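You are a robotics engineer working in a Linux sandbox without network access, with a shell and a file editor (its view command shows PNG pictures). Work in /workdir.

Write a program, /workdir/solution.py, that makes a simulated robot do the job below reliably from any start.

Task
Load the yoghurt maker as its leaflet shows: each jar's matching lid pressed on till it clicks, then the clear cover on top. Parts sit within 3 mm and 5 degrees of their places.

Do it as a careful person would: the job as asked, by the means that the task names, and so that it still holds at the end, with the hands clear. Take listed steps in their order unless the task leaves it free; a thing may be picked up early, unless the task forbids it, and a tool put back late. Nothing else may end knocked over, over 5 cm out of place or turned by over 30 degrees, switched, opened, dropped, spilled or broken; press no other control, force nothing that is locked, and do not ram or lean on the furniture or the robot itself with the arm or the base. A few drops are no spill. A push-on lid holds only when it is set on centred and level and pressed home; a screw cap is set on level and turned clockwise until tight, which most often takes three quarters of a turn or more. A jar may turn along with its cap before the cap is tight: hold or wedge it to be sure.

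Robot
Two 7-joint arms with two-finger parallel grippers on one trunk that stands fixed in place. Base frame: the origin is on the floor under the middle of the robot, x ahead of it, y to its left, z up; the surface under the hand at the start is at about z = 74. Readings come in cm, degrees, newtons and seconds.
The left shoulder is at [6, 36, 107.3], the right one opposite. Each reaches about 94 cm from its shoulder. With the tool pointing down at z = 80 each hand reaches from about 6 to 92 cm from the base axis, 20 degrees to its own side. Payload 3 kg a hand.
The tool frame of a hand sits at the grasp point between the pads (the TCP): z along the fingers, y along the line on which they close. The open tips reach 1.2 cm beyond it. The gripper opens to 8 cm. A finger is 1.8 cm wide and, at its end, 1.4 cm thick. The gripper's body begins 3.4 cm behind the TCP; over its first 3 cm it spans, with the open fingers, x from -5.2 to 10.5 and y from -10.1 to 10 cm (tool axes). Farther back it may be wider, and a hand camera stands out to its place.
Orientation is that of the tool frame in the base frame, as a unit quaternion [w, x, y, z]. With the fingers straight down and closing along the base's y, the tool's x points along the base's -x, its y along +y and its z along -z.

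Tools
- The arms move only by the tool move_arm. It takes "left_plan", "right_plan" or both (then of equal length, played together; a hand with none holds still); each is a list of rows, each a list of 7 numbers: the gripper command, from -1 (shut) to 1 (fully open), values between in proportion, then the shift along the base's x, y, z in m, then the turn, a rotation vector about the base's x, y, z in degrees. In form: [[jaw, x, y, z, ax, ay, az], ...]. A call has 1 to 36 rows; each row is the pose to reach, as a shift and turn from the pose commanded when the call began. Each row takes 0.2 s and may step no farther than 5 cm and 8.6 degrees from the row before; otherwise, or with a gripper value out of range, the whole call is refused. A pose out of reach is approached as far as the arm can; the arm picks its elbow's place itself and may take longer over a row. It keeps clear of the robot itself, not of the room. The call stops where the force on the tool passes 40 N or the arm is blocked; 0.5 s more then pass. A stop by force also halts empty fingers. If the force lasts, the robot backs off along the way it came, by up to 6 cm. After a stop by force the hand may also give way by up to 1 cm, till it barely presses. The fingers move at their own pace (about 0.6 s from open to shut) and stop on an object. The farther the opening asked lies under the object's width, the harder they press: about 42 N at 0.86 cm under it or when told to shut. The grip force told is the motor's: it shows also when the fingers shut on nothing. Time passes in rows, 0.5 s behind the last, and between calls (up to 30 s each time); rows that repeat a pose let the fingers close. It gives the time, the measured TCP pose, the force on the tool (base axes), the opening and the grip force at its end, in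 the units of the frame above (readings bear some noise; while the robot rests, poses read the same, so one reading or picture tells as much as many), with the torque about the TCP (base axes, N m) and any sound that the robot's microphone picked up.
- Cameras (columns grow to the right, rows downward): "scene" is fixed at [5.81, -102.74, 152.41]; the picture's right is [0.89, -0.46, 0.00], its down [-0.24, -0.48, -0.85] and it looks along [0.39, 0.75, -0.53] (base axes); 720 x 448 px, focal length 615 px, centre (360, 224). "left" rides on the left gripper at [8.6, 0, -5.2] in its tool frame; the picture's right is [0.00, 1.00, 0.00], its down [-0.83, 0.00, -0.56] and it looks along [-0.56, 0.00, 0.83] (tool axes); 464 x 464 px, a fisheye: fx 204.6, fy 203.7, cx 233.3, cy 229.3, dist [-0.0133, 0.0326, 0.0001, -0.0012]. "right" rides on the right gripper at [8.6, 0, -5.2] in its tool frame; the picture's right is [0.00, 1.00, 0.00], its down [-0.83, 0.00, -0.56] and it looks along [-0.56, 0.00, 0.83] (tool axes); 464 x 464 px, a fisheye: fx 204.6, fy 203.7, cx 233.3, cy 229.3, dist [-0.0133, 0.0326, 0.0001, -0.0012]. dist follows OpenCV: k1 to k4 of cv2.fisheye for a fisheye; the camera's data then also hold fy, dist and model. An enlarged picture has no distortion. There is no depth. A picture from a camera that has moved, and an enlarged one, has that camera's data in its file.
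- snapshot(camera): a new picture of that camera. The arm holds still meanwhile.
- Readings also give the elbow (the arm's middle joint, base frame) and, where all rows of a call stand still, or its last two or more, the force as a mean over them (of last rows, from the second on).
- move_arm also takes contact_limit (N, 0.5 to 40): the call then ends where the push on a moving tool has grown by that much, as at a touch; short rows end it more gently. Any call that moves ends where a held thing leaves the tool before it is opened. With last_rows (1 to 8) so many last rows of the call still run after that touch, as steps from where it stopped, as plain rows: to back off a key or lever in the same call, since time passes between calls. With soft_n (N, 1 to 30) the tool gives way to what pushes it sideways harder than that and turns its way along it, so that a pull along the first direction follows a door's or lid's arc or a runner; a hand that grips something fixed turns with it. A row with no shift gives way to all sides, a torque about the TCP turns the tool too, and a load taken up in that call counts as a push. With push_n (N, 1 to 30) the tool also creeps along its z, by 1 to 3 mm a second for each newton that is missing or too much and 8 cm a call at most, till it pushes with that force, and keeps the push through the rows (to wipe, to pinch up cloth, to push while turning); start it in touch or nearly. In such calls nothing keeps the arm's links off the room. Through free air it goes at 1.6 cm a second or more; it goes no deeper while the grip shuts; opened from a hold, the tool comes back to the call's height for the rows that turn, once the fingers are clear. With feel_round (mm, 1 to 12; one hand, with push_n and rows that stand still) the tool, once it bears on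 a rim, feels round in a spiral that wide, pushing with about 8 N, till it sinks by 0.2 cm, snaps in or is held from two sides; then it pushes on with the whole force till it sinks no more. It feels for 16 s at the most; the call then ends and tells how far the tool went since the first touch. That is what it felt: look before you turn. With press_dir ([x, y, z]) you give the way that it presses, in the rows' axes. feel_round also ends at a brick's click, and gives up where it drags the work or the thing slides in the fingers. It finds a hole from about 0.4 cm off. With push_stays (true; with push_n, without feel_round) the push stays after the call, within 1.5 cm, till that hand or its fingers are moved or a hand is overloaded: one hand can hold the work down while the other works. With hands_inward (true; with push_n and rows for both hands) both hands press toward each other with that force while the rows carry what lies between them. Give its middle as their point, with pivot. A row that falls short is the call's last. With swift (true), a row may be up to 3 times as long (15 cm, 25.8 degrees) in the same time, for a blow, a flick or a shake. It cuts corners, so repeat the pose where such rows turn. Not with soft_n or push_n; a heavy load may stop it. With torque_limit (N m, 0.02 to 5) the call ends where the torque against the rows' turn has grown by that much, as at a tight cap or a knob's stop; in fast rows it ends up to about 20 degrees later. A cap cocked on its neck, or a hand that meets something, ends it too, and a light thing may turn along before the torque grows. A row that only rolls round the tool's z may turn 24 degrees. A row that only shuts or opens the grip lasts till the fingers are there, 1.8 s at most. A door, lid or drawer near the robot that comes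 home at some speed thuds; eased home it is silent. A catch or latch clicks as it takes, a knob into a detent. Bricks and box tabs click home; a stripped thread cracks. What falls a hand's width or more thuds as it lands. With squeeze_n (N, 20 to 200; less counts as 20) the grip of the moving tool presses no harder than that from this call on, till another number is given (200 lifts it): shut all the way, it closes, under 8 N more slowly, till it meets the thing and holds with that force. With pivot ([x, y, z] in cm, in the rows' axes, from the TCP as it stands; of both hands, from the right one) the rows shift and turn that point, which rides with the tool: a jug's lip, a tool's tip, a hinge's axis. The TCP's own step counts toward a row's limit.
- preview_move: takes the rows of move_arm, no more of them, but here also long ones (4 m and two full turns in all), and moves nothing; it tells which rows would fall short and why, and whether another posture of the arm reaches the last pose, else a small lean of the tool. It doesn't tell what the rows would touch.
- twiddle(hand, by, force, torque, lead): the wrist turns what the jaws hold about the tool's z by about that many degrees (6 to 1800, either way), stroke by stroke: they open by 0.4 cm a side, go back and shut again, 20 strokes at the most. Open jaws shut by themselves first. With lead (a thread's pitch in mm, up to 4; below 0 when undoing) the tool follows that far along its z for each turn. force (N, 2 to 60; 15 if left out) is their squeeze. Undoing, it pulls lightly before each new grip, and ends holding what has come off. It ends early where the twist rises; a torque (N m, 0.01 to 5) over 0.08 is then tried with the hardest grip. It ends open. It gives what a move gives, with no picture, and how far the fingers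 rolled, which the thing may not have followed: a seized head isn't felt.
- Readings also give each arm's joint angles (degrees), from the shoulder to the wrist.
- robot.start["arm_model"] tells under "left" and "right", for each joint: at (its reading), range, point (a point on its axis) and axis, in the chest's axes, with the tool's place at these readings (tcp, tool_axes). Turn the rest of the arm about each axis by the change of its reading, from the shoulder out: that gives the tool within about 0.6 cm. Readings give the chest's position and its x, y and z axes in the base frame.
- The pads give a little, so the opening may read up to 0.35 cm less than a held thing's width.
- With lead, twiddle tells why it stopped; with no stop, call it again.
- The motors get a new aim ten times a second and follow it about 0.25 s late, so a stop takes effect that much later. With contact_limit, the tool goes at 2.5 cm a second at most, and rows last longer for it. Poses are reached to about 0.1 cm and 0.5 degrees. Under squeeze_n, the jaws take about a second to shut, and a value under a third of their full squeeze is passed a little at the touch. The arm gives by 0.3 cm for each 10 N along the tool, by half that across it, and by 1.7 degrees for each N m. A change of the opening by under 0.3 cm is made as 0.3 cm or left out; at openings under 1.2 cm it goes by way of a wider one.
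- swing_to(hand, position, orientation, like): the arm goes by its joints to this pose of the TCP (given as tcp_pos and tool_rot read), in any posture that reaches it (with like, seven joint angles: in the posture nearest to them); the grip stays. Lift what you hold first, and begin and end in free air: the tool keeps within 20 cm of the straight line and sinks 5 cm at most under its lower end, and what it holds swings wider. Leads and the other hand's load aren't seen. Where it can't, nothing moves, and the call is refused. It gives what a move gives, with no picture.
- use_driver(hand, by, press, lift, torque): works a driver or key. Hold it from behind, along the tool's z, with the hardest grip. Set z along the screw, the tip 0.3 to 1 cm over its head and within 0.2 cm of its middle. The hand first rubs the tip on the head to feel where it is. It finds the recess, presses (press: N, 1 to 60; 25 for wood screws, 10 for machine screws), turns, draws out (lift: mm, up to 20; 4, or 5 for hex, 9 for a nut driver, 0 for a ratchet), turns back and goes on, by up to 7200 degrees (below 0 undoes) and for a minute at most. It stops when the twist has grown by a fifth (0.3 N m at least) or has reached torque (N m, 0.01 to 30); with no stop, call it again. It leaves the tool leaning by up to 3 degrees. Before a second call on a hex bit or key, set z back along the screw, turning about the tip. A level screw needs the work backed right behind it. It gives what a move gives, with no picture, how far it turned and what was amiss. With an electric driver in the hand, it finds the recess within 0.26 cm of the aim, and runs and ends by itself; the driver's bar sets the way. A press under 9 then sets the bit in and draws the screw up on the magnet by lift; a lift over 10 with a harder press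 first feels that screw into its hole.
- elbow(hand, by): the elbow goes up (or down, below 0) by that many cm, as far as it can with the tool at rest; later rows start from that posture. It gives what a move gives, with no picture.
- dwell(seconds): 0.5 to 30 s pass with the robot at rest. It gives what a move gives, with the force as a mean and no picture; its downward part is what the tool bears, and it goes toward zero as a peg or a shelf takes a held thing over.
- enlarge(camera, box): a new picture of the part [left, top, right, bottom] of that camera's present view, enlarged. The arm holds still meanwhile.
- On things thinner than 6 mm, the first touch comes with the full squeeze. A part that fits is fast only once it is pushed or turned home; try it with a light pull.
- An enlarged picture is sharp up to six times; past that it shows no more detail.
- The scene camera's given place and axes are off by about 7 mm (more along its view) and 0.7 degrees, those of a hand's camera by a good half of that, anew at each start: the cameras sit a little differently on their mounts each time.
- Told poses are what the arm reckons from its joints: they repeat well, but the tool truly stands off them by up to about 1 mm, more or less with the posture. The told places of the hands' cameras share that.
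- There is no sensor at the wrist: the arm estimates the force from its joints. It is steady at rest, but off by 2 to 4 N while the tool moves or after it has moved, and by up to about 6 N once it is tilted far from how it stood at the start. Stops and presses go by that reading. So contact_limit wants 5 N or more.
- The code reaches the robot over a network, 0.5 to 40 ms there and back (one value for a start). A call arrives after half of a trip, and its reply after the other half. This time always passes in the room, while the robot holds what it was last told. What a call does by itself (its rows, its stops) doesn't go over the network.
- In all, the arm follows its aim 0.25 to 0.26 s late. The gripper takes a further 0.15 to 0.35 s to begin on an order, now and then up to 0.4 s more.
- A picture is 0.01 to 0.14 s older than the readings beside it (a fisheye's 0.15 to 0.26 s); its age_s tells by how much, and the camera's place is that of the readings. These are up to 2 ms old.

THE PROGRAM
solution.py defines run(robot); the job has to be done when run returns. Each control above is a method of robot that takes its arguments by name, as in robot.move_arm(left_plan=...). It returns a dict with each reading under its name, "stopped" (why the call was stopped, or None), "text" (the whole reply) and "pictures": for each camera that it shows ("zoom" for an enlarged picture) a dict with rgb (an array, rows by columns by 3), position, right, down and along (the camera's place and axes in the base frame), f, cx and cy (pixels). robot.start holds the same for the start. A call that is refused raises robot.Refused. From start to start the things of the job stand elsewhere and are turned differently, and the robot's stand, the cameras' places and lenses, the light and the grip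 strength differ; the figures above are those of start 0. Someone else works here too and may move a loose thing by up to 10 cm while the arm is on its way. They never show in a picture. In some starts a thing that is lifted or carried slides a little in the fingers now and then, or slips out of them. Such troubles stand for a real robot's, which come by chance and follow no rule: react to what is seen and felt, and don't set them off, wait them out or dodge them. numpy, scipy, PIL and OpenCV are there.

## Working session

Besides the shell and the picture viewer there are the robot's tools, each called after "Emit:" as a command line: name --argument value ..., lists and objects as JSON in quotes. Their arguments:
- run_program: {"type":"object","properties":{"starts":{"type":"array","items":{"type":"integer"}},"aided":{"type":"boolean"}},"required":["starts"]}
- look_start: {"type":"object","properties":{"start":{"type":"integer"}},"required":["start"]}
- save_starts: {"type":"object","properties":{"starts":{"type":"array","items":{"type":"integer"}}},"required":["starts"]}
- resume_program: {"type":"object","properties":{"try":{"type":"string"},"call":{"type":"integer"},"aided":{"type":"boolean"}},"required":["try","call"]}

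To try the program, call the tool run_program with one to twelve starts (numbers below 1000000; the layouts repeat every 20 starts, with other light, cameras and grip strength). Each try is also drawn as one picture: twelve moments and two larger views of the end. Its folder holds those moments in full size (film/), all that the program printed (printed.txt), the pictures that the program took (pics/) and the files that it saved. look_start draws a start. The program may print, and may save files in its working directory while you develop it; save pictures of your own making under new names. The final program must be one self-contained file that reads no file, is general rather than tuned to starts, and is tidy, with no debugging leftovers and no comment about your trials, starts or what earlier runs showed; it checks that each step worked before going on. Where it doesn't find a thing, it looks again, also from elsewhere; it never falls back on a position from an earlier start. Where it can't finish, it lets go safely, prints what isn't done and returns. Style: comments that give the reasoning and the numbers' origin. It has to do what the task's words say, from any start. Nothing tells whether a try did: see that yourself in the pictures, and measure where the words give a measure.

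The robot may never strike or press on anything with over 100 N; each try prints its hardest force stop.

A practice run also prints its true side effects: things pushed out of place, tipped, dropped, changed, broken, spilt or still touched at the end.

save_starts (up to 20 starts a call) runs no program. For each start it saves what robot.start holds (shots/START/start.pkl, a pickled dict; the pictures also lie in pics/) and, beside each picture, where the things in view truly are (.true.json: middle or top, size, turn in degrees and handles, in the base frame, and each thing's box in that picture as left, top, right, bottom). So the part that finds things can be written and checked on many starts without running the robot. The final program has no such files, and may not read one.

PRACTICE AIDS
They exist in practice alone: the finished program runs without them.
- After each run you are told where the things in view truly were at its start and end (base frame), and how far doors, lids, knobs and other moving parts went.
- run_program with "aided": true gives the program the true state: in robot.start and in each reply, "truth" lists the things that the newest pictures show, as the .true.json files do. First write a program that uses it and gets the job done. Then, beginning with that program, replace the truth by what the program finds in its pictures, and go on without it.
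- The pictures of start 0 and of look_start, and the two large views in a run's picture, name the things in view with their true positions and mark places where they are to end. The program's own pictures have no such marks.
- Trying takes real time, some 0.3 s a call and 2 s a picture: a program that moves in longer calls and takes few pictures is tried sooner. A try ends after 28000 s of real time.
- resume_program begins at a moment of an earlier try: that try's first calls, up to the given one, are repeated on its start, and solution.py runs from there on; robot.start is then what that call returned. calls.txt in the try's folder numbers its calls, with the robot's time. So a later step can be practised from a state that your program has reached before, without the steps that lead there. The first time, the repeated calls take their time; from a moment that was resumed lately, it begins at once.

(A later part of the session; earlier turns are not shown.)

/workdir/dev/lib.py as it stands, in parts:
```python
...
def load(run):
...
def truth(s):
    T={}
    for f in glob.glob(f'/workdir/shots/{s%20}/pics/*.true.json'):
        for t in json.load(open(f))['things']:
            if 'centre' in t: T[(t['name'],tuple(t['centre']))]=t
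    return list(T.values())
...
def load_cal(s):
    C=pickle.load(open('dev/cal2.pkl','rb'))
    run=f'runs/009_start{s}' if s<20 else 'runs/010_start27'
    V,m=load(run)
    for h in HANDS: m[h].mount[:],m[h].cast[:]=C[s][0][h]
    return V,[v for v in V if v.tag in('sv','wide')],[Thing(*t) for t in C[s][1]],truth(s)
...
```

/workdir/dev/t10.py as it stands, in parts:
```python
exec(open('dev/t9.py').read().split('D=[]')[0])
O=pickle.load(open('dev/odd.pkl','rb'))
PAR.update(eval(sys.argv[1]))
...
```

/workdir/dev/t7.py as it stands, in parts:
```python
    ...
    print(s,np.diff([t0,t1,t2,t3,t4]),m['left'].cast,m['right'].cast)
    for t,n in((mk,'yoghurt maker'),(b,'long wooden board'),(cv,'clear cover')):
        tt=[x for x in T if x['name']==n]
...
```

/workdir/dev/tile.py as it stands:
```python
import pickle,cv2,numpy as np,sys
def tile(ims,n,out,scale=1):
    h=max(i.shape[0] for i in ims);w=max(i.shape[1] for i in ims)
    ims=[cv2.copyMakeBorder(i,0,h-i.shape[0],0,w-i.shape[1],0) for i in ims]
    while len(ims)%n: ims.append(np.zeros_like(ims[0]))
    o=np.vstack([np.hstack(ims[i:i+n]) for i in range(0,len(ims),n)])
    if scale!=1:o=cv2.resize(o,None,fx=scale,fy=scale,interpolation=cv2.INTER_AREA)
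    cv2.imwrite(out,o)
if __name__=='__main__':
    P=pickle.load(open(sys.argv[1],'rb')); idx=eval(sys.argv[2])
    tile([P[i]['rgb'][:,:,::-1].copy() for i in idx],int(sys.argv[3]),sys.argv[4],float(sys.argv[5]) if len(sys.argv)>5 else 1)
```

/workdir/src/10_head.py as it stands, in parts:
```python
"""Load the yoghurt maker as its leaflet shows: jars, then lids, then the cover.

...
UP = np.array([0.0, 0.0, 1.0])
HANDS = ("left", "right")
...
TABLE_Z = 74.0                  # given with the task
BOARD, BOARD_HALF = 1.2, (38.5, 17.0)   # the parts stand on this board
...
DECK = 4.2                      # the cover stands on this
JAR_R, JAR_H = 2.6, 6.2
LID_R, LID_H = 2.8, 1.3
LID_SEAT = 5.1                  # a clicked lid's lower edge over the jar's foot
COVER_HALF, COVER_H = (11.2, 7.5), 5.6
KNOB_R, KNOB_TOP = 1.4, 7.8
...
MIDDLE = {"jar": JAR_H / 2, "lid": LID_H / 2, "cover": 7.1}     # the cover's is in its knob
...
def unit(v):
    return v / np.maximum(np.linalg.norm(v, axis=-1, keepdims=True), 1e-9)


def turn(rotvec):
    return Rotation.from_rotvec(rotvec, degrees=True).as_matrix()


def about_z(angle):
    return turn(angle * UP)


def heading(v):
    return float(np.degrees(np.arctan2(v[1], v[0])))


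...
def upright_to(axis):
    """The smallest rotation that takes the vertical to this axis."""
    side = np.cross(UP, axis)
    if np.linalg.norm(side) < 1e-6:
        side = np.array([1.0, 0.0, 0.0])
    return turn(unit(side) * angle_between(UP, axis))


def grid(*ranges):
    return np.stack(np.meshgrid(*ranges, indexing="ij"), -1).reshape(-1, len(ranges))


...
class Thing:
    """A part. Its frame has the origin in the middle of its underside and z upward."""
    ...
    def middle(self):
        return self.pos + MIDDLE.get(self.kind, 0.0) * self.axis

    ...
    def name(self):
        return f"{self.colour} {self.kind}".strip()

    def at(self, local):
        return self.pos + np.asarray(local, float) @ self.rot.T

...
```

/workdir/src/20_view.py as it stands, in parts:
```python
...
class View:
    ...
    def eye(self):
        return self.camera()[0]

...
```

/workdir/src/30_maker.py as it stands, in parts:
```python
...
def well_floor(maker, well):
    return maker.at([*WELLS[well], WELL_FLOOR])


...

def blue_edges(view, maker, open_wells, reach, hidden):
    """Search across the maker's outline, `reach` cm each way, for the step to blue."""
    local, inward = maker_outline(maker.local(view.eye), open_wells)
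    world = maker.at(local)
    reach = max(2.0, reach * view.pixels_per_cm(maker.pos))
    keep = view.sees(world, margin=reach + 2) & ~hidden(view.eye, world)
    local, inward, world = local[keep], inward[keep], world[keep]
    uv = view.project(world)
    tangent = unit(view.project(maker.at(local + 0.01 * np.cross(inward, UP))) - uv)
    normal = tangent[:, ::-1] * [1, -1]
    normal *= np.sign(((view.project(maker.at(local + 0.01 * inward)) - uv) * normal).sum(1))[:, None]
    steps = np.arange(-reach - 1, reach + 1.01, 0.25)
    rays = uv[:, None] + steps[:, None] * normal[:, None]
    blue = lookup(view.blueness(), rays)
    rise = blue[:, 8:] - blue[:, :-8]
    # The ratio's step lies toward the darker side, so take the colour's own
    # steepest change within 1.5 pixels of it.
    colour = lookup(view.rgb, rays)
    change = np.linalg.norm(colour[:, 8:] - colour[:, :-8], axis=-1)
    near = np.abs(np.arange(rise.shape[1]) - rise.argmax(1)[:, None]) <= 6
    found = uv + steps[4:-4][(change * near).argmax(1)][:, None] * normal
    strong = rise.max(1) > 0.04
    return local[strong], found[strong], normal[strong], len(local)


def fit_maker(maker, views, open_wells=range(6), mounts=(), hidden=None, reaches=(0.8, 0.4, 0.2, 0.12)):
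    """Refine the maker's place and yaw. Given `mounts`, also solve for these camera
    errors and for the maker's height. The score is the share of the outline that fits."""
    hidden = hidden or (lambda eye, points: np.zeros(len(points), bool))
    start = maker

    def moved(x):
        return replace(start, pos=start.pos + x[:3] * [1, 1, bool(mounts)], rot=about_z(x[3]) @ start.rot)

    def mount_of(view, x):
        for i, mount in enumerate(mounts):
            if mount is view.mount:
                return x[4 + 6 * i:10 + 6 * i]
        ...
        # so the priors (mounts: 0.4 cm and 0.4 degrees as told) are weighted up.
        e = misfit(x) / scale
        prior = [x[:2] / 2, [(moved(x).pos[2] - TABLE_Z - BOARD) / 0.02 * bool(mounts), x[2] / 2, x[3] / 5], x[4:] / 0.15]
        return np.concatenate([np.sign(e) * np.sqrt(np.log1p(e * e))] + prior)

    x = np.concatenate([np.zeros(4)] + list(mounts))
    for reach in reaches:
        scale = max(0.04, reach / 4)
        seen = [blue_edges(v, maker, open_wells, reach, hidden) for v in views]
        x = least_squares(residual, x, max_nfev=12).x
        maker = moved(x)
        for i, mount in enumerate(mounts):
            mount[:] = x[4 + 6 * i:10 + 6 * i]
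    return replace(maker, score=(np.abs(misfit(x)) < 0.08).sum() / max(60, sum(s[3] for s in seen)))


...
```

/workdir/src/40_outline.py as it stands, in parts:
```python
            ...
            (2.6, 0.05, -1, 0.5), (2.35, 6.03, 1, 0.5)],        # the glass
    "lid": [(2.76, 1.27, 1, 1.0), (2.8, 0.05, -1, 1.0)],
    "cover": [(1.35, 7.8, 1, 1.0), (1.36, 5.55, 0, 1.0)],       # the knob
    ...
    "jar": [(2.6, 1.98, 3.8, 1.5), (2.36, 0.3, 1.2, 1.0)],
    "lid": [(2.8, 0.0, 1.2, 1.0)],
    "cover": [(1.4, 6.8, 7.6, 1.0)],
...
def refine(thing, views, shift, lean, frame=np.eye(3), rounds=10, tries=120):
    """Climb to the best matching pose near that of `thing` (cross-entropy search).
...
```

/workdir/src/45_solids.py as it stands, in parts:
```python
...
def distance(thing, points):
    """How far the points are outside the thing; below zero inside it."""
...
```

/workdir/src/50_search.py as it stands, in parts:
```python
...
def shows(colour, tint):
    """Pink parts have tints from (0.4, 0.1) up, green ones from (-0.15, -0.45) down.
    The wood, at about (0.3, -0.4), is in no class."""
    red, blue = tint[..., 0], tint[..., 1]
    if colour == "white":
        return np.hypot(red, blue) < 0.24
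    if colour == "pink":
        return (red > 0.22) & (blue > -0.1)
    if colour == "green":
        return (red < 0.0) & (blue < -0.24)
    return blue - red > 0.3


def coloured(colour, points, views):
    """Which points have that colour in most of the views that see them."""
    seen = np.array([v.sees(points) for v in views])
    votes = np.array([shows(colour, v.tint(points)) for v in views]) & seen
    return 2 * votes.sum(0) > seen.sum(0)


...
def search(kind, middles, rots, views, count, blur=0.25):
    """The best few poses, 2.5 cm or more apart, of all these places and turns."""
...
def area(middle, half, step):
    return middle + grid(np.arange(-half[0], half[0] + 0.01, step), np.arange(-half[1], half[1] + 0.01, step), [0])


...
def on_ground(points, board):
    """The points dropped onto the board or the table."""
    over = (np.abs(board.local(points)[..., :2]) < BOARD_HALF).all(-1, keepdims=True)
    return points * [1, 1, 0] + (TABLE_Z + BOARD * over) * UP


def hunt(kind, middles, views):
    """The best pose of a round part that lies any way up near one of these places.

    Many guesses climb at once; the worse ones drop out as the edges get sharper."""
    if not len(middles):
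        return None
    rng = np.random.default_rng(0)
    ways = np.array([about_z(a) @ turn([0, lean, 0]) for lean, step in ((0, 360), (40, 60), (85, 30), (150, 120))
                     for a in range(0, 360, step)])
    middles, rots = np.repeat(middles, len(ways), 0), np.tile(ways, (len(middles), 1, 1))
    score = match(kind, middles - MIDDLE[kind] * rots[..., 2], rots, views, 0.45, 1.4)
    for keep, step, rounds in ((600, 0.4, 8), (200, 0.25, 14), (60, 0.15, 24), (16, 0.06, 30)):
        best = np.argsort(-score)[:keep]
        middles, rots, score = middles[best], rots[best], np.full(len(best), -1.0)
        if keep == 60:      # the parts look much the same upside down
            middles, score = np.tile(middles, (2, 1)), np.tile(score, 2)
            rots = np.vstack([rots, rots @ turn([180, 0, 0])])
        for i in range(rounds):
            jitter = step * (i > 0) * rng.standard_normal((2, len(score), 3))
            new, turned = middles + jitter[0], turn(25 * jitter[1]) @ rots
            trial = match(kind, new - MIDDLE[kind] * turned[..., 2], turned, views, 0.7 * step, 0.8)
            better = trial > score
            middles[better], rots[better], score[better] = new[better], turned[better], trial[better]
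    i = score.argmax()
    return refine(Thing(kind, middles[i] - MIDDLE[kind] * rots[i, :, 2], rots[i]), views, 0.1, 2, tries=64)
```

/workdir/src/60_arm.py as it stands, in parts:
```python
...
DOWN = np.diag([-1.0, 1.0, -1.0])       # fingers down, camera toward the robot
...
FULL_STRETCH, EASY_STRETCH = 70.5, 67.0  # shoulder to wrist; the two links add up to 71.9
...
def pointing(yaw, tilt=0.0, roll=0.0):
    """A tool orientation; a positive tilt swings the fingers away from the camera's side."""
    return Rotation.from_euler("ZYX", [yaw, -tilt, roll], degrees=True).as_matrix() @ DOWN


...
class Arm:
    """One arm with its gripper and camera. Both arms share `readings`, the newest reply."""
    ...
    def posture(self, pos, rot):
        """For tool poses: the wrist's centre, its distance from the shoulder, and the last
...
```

View /workdir/dev/a.png

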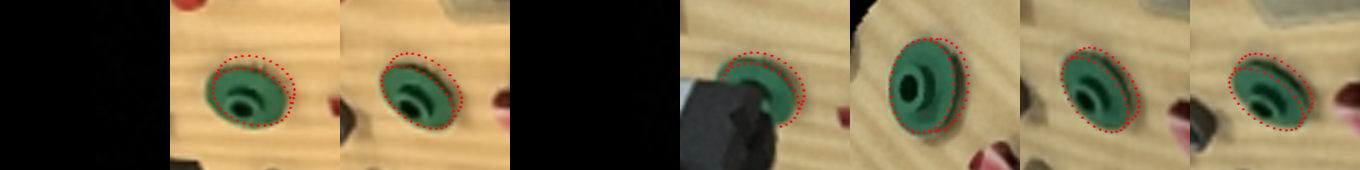

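```bash
cd /workdir && python3 - <<'E'
p='src/50_search.py'; s=open(p).read()
s=s.replace('''    The wood, at about (0.3, -0.4), is in no class."""''','''    The wood, at about (0.3, -0.4), and bluish greens are in no class."""''')
s=s.replace("return (red < 0.0) & (blue < -0.24)","return (red < 0.0) & (blue < -0.22) & (blue < red + 0.08)")
s+='''

# What a part scores as a rule, and the least that is taken for it; clutter stays below that.
USUAL_SCORE = {"jar": 0.62, "lid": 0.8, "cover": 0.6, "seated jar": 0.6}
LEAST_SCORE = {"jar": 0.36, "lid": 0.5, "cover": 0.3, "seated jar": 0.36}


def fit_standing(thing, views, shift):
    """Fit only the place on the level, and the cover's yaw."""
    return refine(thing, views, [shift, shift, 0], [0, 0, 5 * shift * (thing.kind == "cover")], rounds=7, tries=64)


def clear_of(things, points, room):
    return np.all([distance(t, points) > room for t in things], 0)


def find_parts(missing, known, board, views):
    """Look for jars and lids, given as (kind, colour), where no known thing is."""
    missing, found = list(missing), []

    def places(kind, colour, middles):
        middles = middles[clear_of(known + found, middles, MIDDLE[kind] / 2)]
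        return middles[coloured(colour, middles, views)]

    def take(part):
        if (part.kind, part.colour) in missing and len(places(part.kind, part.colour, part.middle[None])):
            missing.remove((part.kind, part.colour))
            found.append(part)

    # Most parts stand level on the board or beside it. One kind can pass for the
    # other at a lower score, so the best matches claim their room first.
    ground = on_ground(board.at(area(0 * UP, np.add(BOARD_HALF, 14), 0.6)), board)
    standing = [replace(fit_standing(t, views, 0.3), colour=colour) for kind, colour in sorted(set(missing))
                for t in search(kind, places(kind, colour, ground + MIDDLE[kind] * UP), [np.eye(3)], views, 3)]
    for part in sorted(standing, key=lambda t: -t.score / USUAL_SCORE[t.kind]):
        if part.score > 0.72 * USUAL_SCORE[part.kind]:
            take(part)

    # The rest is tipped over, or lies on top of the maker, the cover or a jar.
    ground = on_ground(board.at(area(0 * UP, np.add(BOARD_HALF, 16), 1.1)), board)
    above = np.vstack([ground + z * UP for z in np.arange(4.2, 11, 1.3)])
    above = above[~clear_of([t for t in known + found if t.kind != "leaflet"], above - 3 * UP, 0.5)]
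    for kind, colour in sorted(missing, reverse=True):
        for middles in (ground + (2.9 if kind == "jar" else 1.5) * UP, above):
            part = hunt(kind, places(kind, colour, middles), views)
            if part is not None and part.score > LEAST_SCORE[kind]:
                take(replace(part, colour=colour))
                break
    return found
'''
s=s.replace('''    i = score.argmax()
    return refine(Thing(kind, middles[i] - MIDDLE[kind] * rots[i, :, 2], rots[i]), views, 0.1, 2, tries=64)''','''    middle, rot = middles[score.argmax()], rots[score.argmax()]
    if kind == "lid" and rot[2, 2] < 0:
        rot = rot @ turn([180, 0, 0])
    return refine(Thing(kind, middle - MIDDLE[kind] * rot[:, 2], rot), views, 0.1, 2, tries=64)''')
open(p,'w').write(s)

p='src/40_outline.py'; s=open(p).read()
s=s.replace('''    "lid": [(2.76, 1.27''','''    "seated jar": [(2.6, 3.8, 0, 1.0), (2.36, 4.38, 1, 1.0), (2.35, 6.03, 1, 0.5)],
    "lid": [(2.76, 1.27''').replace('''    "lid": [(2.8, 0.0''','''    "seated jar": [(2.6, 2.5, 3.8, 1.5)],
    "lid": [(2.8, 0.0''')
open(p,'w').write(s)

p='src/30_maker.py'; s=open(p).read()
s=s.replace("def blue_edges(view, maker, open_wells, reach, hidden):","def blue_edges(view, maker, open_wells, reach, parts):")
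s=s.replace("~hidden(view.eye, world)","~hidden(parts, view.eye, world)")
s=s.replace("mounts=(), hidden=None,","parts=(), mounts=(),").replace("    hidden = hidden or (lambda eye, points: np.zeros(len(points), bool))\n","").replace("reach, hidden) for v","reach, parts) for v")
open(p,'w').write(s)
E
cat >> src/45_solids.py <<'E'


def hidden(things, eye, points):
    """Which points lie behind one of the things, or nearly so, as seen from `eye`."""
    rays = points + unit(eye - points) * np.arange(0.5, 20, 0.7)[:, None, None]
    behind = np.zeros(len(points), bool)
    for thing in things:
        behind |= (distance(thing, rays) < 0.3).any(0)
    return behind
E
cat > src/70_plan.py <<'E'


# ---------------------------------------------------------------- planning grips

TIP, FINGER_HALF = 1.2, 0.9                         # as given
WIDTH = {"jar": 2 * JAR_R, "lid": 2 * LID_R, "cover": 2 * KNOB_R}
PLAY = 1.3                                          # the jaws open this much wider than the part
# At these heights of the TCP a held part passes 3 cm over the lidded jars.
CARRY_Z = {kind: TABLE_Z + BOARD + z for kind, z in (("jar", 16.0), ("lid", 14.0), ("cover", 18.7))}
REGRIP_COST = 12.0


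def hand_shape(opening):
    """Points on the fingers, and on the body, its side box and the camera (tool's frame)."""
    half = opening / 2
    finger = np.vstack([grid([-FINGER_HALF, 0, FINGER_HALF], [half, half + 1.4], [TIP]),
                        grid([-1, 1], [half, half + 1.9], [-1.0]), grid([-1, 1], [half + 2.7], [-2.6])])
    camera = [(x, y, z) for x, z in ((5.0, -7.0), (7.6, -5.9), (9.6, -4.5), (11.0, -6.5)) for y in (-1.3, 1.3)]
    body = np.vstack([grid([-2.1, 0, 2.1], np.linspace(-10.1, 10.1, 13), [-3.4]),
                      grid([-3.2, 3.2], np.linspace(-10.1, 10.1, 9), [-6.4, -10.0]),
                      grid([-2.8, -5.2], [-1.5, 1.5], [-5.3, -9.0]), camera])
    return np.vstack([finger, finger * [1, -1, 1]]), body


def fingertip(rot):
    """The place on the fingers' ends (tool's frame) that is lowest at this orientation."""
    return np.array([-FINGER_HALF * np.clip(2 * rot[2, 0] * np.sign(-rot[2, 2]), -1, 1), 0, TIP])


def grip(kind, tilt):
    """The tool's pose in a part's frame, gripping across it, tilted about the closing line."""
    rot = pointing(0, tilt)
    cos, sin = -rot[2, 2], abs(rot[2, 0])
    if kind == "jar":
        # Near the end that faces the hand, and no deeper than leaves 0.5 cm to the hand's body.
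        up = 1.1 * np.clip(2.5 * cos, -1, 1)
        back = max(0.0, (JAR_H / 2 - abs(up)) * abs(cos) + JAR_R * sin - 2.9)
        return (JAR_H / 2 + up) * UP - back * rot[:, 2], rot
    # Lid and knob are low: the fingers' lowest edge stays 0.3 cm over what they stand on.
    tip = fingertip(rot)
    z = 0.3 + (FINGER_HALF - abs(tip[0])) * sin
    z = COVER_H + z if kind == "cover" else z if cos > 0 else LID_H - z
    return z * UP - rot @ tip, rot


def raised(pos, kind):
    return np.where(UP > 0, np.maximum(CARRY_Z[kind], pos + 3), pos)


def crowding(room, least, ample):
    return np.where(room < least, np.inf, 3 * np.maximum((ample - room) / (ample - least), 0) ** 2)


class Grips:
    """All the ways to have a hand on a part at one place, rated for each arm.

    `cost` is indexed by arm, by hold (what stays the same while the part is carried)
    and by spin (what a round part leaves free at each place)."""

    def __init__(self, part, arms, others):
        self.part, spins = part, np.array([about_z(a) for a in range(0, 360, 10)])
        if part.kind == "cover":
            frame, tilts = part.rot, range(-40, 41, 5)
        else:
            frame, tilts = upright_to(part.axis) @ about_z(heading(part.axis)), range(-180, 180, 5)
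        local = [grip(part.kind, tilt) for tilt in tilts]
        shape = (-1, 1) if part.kind == "cover" else (-1, len(spins))
        self.pos = np.array([part.pos + frame @ spins @ pos for pos, _ in local]).reshape(*shape, 3)
        self.rot = np.array([frame @ spins @ rot for _, rot in local]).reshape(*shape, 3, 3)
        self.cost = np.full((len(arms), *self.pos.shape[:2]), np.inf)
        # The hand comes straight down, so its closing line has to be about level.
        usable = (self.rot[..., 2, 2] < -0.48) & (np.abs(self.rot[..., 2, 1]) < 0.2)
        pos, rot = self.pos[usable], self.rot[usable]
        cost = 8 * (1 + rot[:, 2, 2]) + 100 * rot[:, 2, 1] ** 2
        fingers, body = (pos[:, None] + points @ rot.transpose(0, 2, 1) for points in hand_shape(WIDTH[part.kind] + PLAY))
        cost += crowding(distance(part, body).min(1), 0.2, 0.3)
        for thing in others:
            if distance(thing, part.middle) < 16:
                cost += crowding(distance(thing, fingers).min(1), 0.1, 0.3 if thing.kind == "board" else 0.8)
                cost += crowding(distance(thing, body).min(1), 0.4, 1.8)
        for i, arm in enumerate(arms):
            wrist, stretch, roll = arm.posture(pos, rot)
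            stretch = np.maximum(stretch, arm.posture(raised(pos, part.kind), rot)[1])
            joints = np.stack([wrist, pos - arm.wrist_back * rot[..., 2]])      # housings, 6.5 cm in radius
            self.cost[i, usable] = (
                cost + (roll / 110) ** 2 + crowding(164 - np.abs(roll - arm.mid_roll), 12, 30)
                + crowding(FULL_STRETCH - stretch, 0, 4.5) + crowding(stretch, 24, 34)
                + crowding(np.min([distance(t, joints) for t in others], (0, 1)), 7.5, 10))

    def pose(self, arm, hold):
        spin = self.cost[arm, hold].argmin()
        return self.pos[hold, spin], self.rot[hold, spin]


@dataclass(eq=False)
class Carry:
    """One arm takes `part` at the tool pose `pick` and leaves it as `goal` at the pose `put`."""
    arm: Arm
    part: Thing
    goal: Thing
    pick: tuple
    put: tuple
    cost: float


def plan_carry(part, goal, stops, arms, others):
    """The first carry on the cheapest way to the goal, or None.

    Where no single hold serves at both ends, as for a tipped jar or a part that only
    the other arm reaches, the way leads over one or two of the `stops`."""
    places = [Grips(t, arms, others) for t in [part, goal] + stops]
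    holds = np.array([p.cost.min(2) for p in places])
    hop = (holds[:, None] + holds).min((2, 3)) + REGRIP_COST
    onward = np.where(np.arange(len(places)) == 1, 0.0, np.inf)
    for _ in range(2):
        onward[2:] = (hop + onward).min(1)[2:]
    total = holds[0] + holds + onward[:, None, None]
    for best in np.argsort(total, axis=None)[:25]:
        place, i, hold = np.unravel_index(best, total.shape)
        if np.isinf(total[place, i, hold]):
            break
        pick, put = places[0].pose(i, hold), places[place].pose(i, hold)
        over_pick, over_put = ((raised(pos, part.kind), rot) for pos, rot in (pick, put))
        yield Carry(arms[i], part, places[place].part, pick, put, total[place, i, hold])
E
python3 - <<'E'
p='/workdir/src/70_plan.py'; s=open(p).read()
s=s.replace('''        pick, put = places[0].pose(i, hold), places[place].pose(i, hold)
        over_pick, over_put = ((raised(pos, part.kind), rot) for pos, rot in (pick, put))
        yield Carry(arms[i], part, places[place].part, pick, put, total[place, i, hold])
''','''        carries.append(Carry(arms[i], part, places[place].part, places[0].pose(i, hold),
                             places[place].pose(i, hold), total[place, i, hold]))
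    return carries
''').replace('''    for best in np.argsort(total''','''    carries = []
    for best in np.argsort(total''').replace("def plan_carry(","def plan_carries(").replace("The first carry on the cheapest way to the goal, or None.","The first carries of the cheapest ways to the goal, the best one first.")
s=s.replace('''    cost: float

''','''    cost: float

    def waypoints(self):
        over_pick, over_put = ((raised(pos, self.part.kind), rot) for pos, rot in (self.pick, self.put))
        return [over_pick, self.pick, over_pick, over_put, self.put]

''')
s+='''

def free_stops(part, board, others):
    """Poses in which the part could wait on the board: at a few roomy spots,
    standing and, if it is tipped now, lying in eight directions."""
    spots = on_ground(board.at(area(0 * UP, np.subtract(BOARD_HALF, 6), 1.5)), board)
    room = np.min([distance(t, spots + 0.5 * UP) for t in others if t is not board], 0)
    worth = np.where(room > 4.5, np.minimum(room, 11) - np.abs(spots[:, 1]) / 10 - spots[:, 0] / 10, -np.inf)
    stops = []
    for _ in range(3):
        if np.isinf(worth.max()):
            break
        spot = spots[worth.argmax()]
        worth[np.linalg.norm(spots - spot, axis=1) < 12] = -np.inf
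        stops.append(replace(part, pos=spot, rot=np.eye(3)))
        for yaw in range(0, 360, 45) if part.lean > 40 else ():
            rot = about_z(yaw) @ turn([0, 90, 0])
            stops.append(replace(part, pos=spot + WIDTH[part.kind] / 2 * UP - MIDDLE[part.kind] * rot[:, 2], rot=rot))
    return stops
'''
open(p,'w').write(s)
E
cat > dev/t11.py <<'E'
from lib import *
class Rb: start=pickle.load(open('shots/0/start.pkl','rb'))
R=dict(Rb.start); arms=[Arm(Rb,h,R) for h in HANDS]; O=pickle.load(open('dev/odd.pkl','rb')); C=pickle.load(open('dev/cal2.pkl','rb'))
print(arms[0].wrist_back,arms[0].wrist_aside,arms[0].posture(arms[0].pos,arms[0].rot),arms[1].posture(arms[1].pos,arms[1].rot))
def eul(r): y,p,_=Rotation.from_matrix(r@DOWN).as_euler('ZYX',degrees=True); return f'{y:.0f}/{-p:.0f}'
for s in eval(sys.argv[1]):
    T=truth(s); g=lambda n:[t for t in T if t['name']==n]
    mk=Thing('maker',np.array([*g('yoghurt maker')[0]['centre'][:2],75.2]),about_z(g('yoghurt maker')[0]['yaw']))
    c=g('clear cover')[0]; cv=Thing('cover',np.array([*c['centre'][:2],75.2]),about_z(c['yaw']))
    b=Thing('board',cv.at([-26,-7.3,-1.2]),cv.rot); lf=Thing(*C[s][1][2]) if s in C else Thing('leaflet',b.at([10,29,6]),b.rot@turn([58,0,0]))
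    parts=[cv]
    for t in T:
        if 'jar' in t['name']:
            k=t['name'][-3:]; p=Thing(k,np.array([*t['centre'][:2],75.2]),np.eye(3),t['name'].split()[0])
            if t['tilt']>5:
                if k=='jar': p=Thing('jar',*O[s])
                else: r=b.rot@turn([0,t['tilt'],0]); p=replace(p,rot=r,pos=t['centre']-.65*r[:,2])
            parts.append(p)
    want=['white','white','pink','pink','green','green']; o=[]; t0=time.time(); done=set()
    for kind in('jar','lid','cover'):
        goals=[Thing(kind,well_floor(mk,w)+UP*(LID_SEAT+.1)*(kind=='lid'),np.eye(3),want[w]) for w in range(6)] if kind!='cover' else [Thing(kind,mk.at([0,0,DECK]),mk.rot)]
        goals.sort(key=lambda g:-g.pos[0])
        while goals:
            opts=sorted([(p.lean>40,i,p) for i,g_ in enumerate(goals) for p in parts if p.name==g_.name and p not in done],key=lambda x:x[:2])
            _,i,p=opts[0]; oth=[mk,b,lf]+[q for q in parts if q is not p]
            cs=plan_carries(p,goals[i],[],arms,oth)
            if kind=='cover': cs=sorted(cs+plan_carries(p,replace(goals[i],rot=about_z(180)@mk.rot),[],arms,oth),key=lambda c:c.cost)
            elif not cs or cs[0].cost>16: cs=plan_carries(p,goals[i],free_stops(p,b,oth),arms,oth)
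            if not cs: o.append(p.name+' NONE'); goals.pop(i); continue
            c=cs[0]; parts.remove(p); parts.append(c.goal)
            if c.cost>8 or kind=='cover': o.append(f"{p.name[0]}{kind[0].upper()}:{c.arm.side[0]} {eul(c.pick[1])}>{eul(c.put[1])} c{c.cost:.0f}"+('' if c.goal is goals[i] else f' STOP{c.goal.lean:.0f}'))
            if c.goal is goals[i]: done.add(goals.pop(i))
    print(s,f'{time.time()-t0:.0f}s',' | '.join(o))
E
python3 dev/t11.py "range(10,20)" > /tmp/a.txt & python3 dev/t11.py "range(10)"; wait; cat /tmp/a.txt
```

```text
20.697174999999998 8.799400378399374 (array([ 55.36,  23.35, 129.65]), np.float64(55.65287558366168), np.float64(14.347820058688228)) (array([ 42.59, -26.29, 131.78]), np.float64(45.10396143054512), np.float64(-14.884765182661056))
0 1s cC:r 8/-0>8/-0 c0
1 1s cC:r 29/10>29/10 c0
2 2s cC:r 22/-0>22/-0 c0
3 2s wJ:l 10/9>0/-10 c20 STOP90 | cC:r -25/-0>67/-0 c0
4 2s cC:r 28/25>28/25 c2
5 2s cC:r 14/-0>14/-0 c0
6 2s cC:r 34/25>34/25 c2
7 2s wJ:l -1/29>0/30 c23 STOP90 | cC:r 15/-0>15/-0 c0
8 2s cC:l -30/25>-27/25 c2
9 2s cC:r 16/-0>16/-0 c0
20.697174999999998 8.799400378399374 (array([ 55.36,  23.35, 129.65]), np.float64(55.65287558366168), np.float64(14.347820058688228)) (array([ 42.59, -26.29, 131.78]), np.float64(45.10396143054512), np.float64(-14.884765182661056))
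10 2s cC:r 20/-0>20/-0 c0
11 2s gJ:l -10/25>-60/25 c9 | cC:r 17/5>17/5 c0
12 2s wJ:l -6/24>0/25 c20 STOP90 | cC:r 18/-0>18/-0 c0
13 1s cC:r 32/-0>32/-0 c0
14 2s cC:r 24/-0>24/-0 c0
15 2s cC:r -34/10>51/10 c0
16 1s cC:l -40/-0>-40/-0 c0
17 2s cC:l -28/20>-28/20 c1
18 2s gJ:l 2/-1>0/-0 c19 STOP90 | cC:l -33/-0>-40/-0 c0
19 1s cC:r 27/-0>27/-0 c0
```

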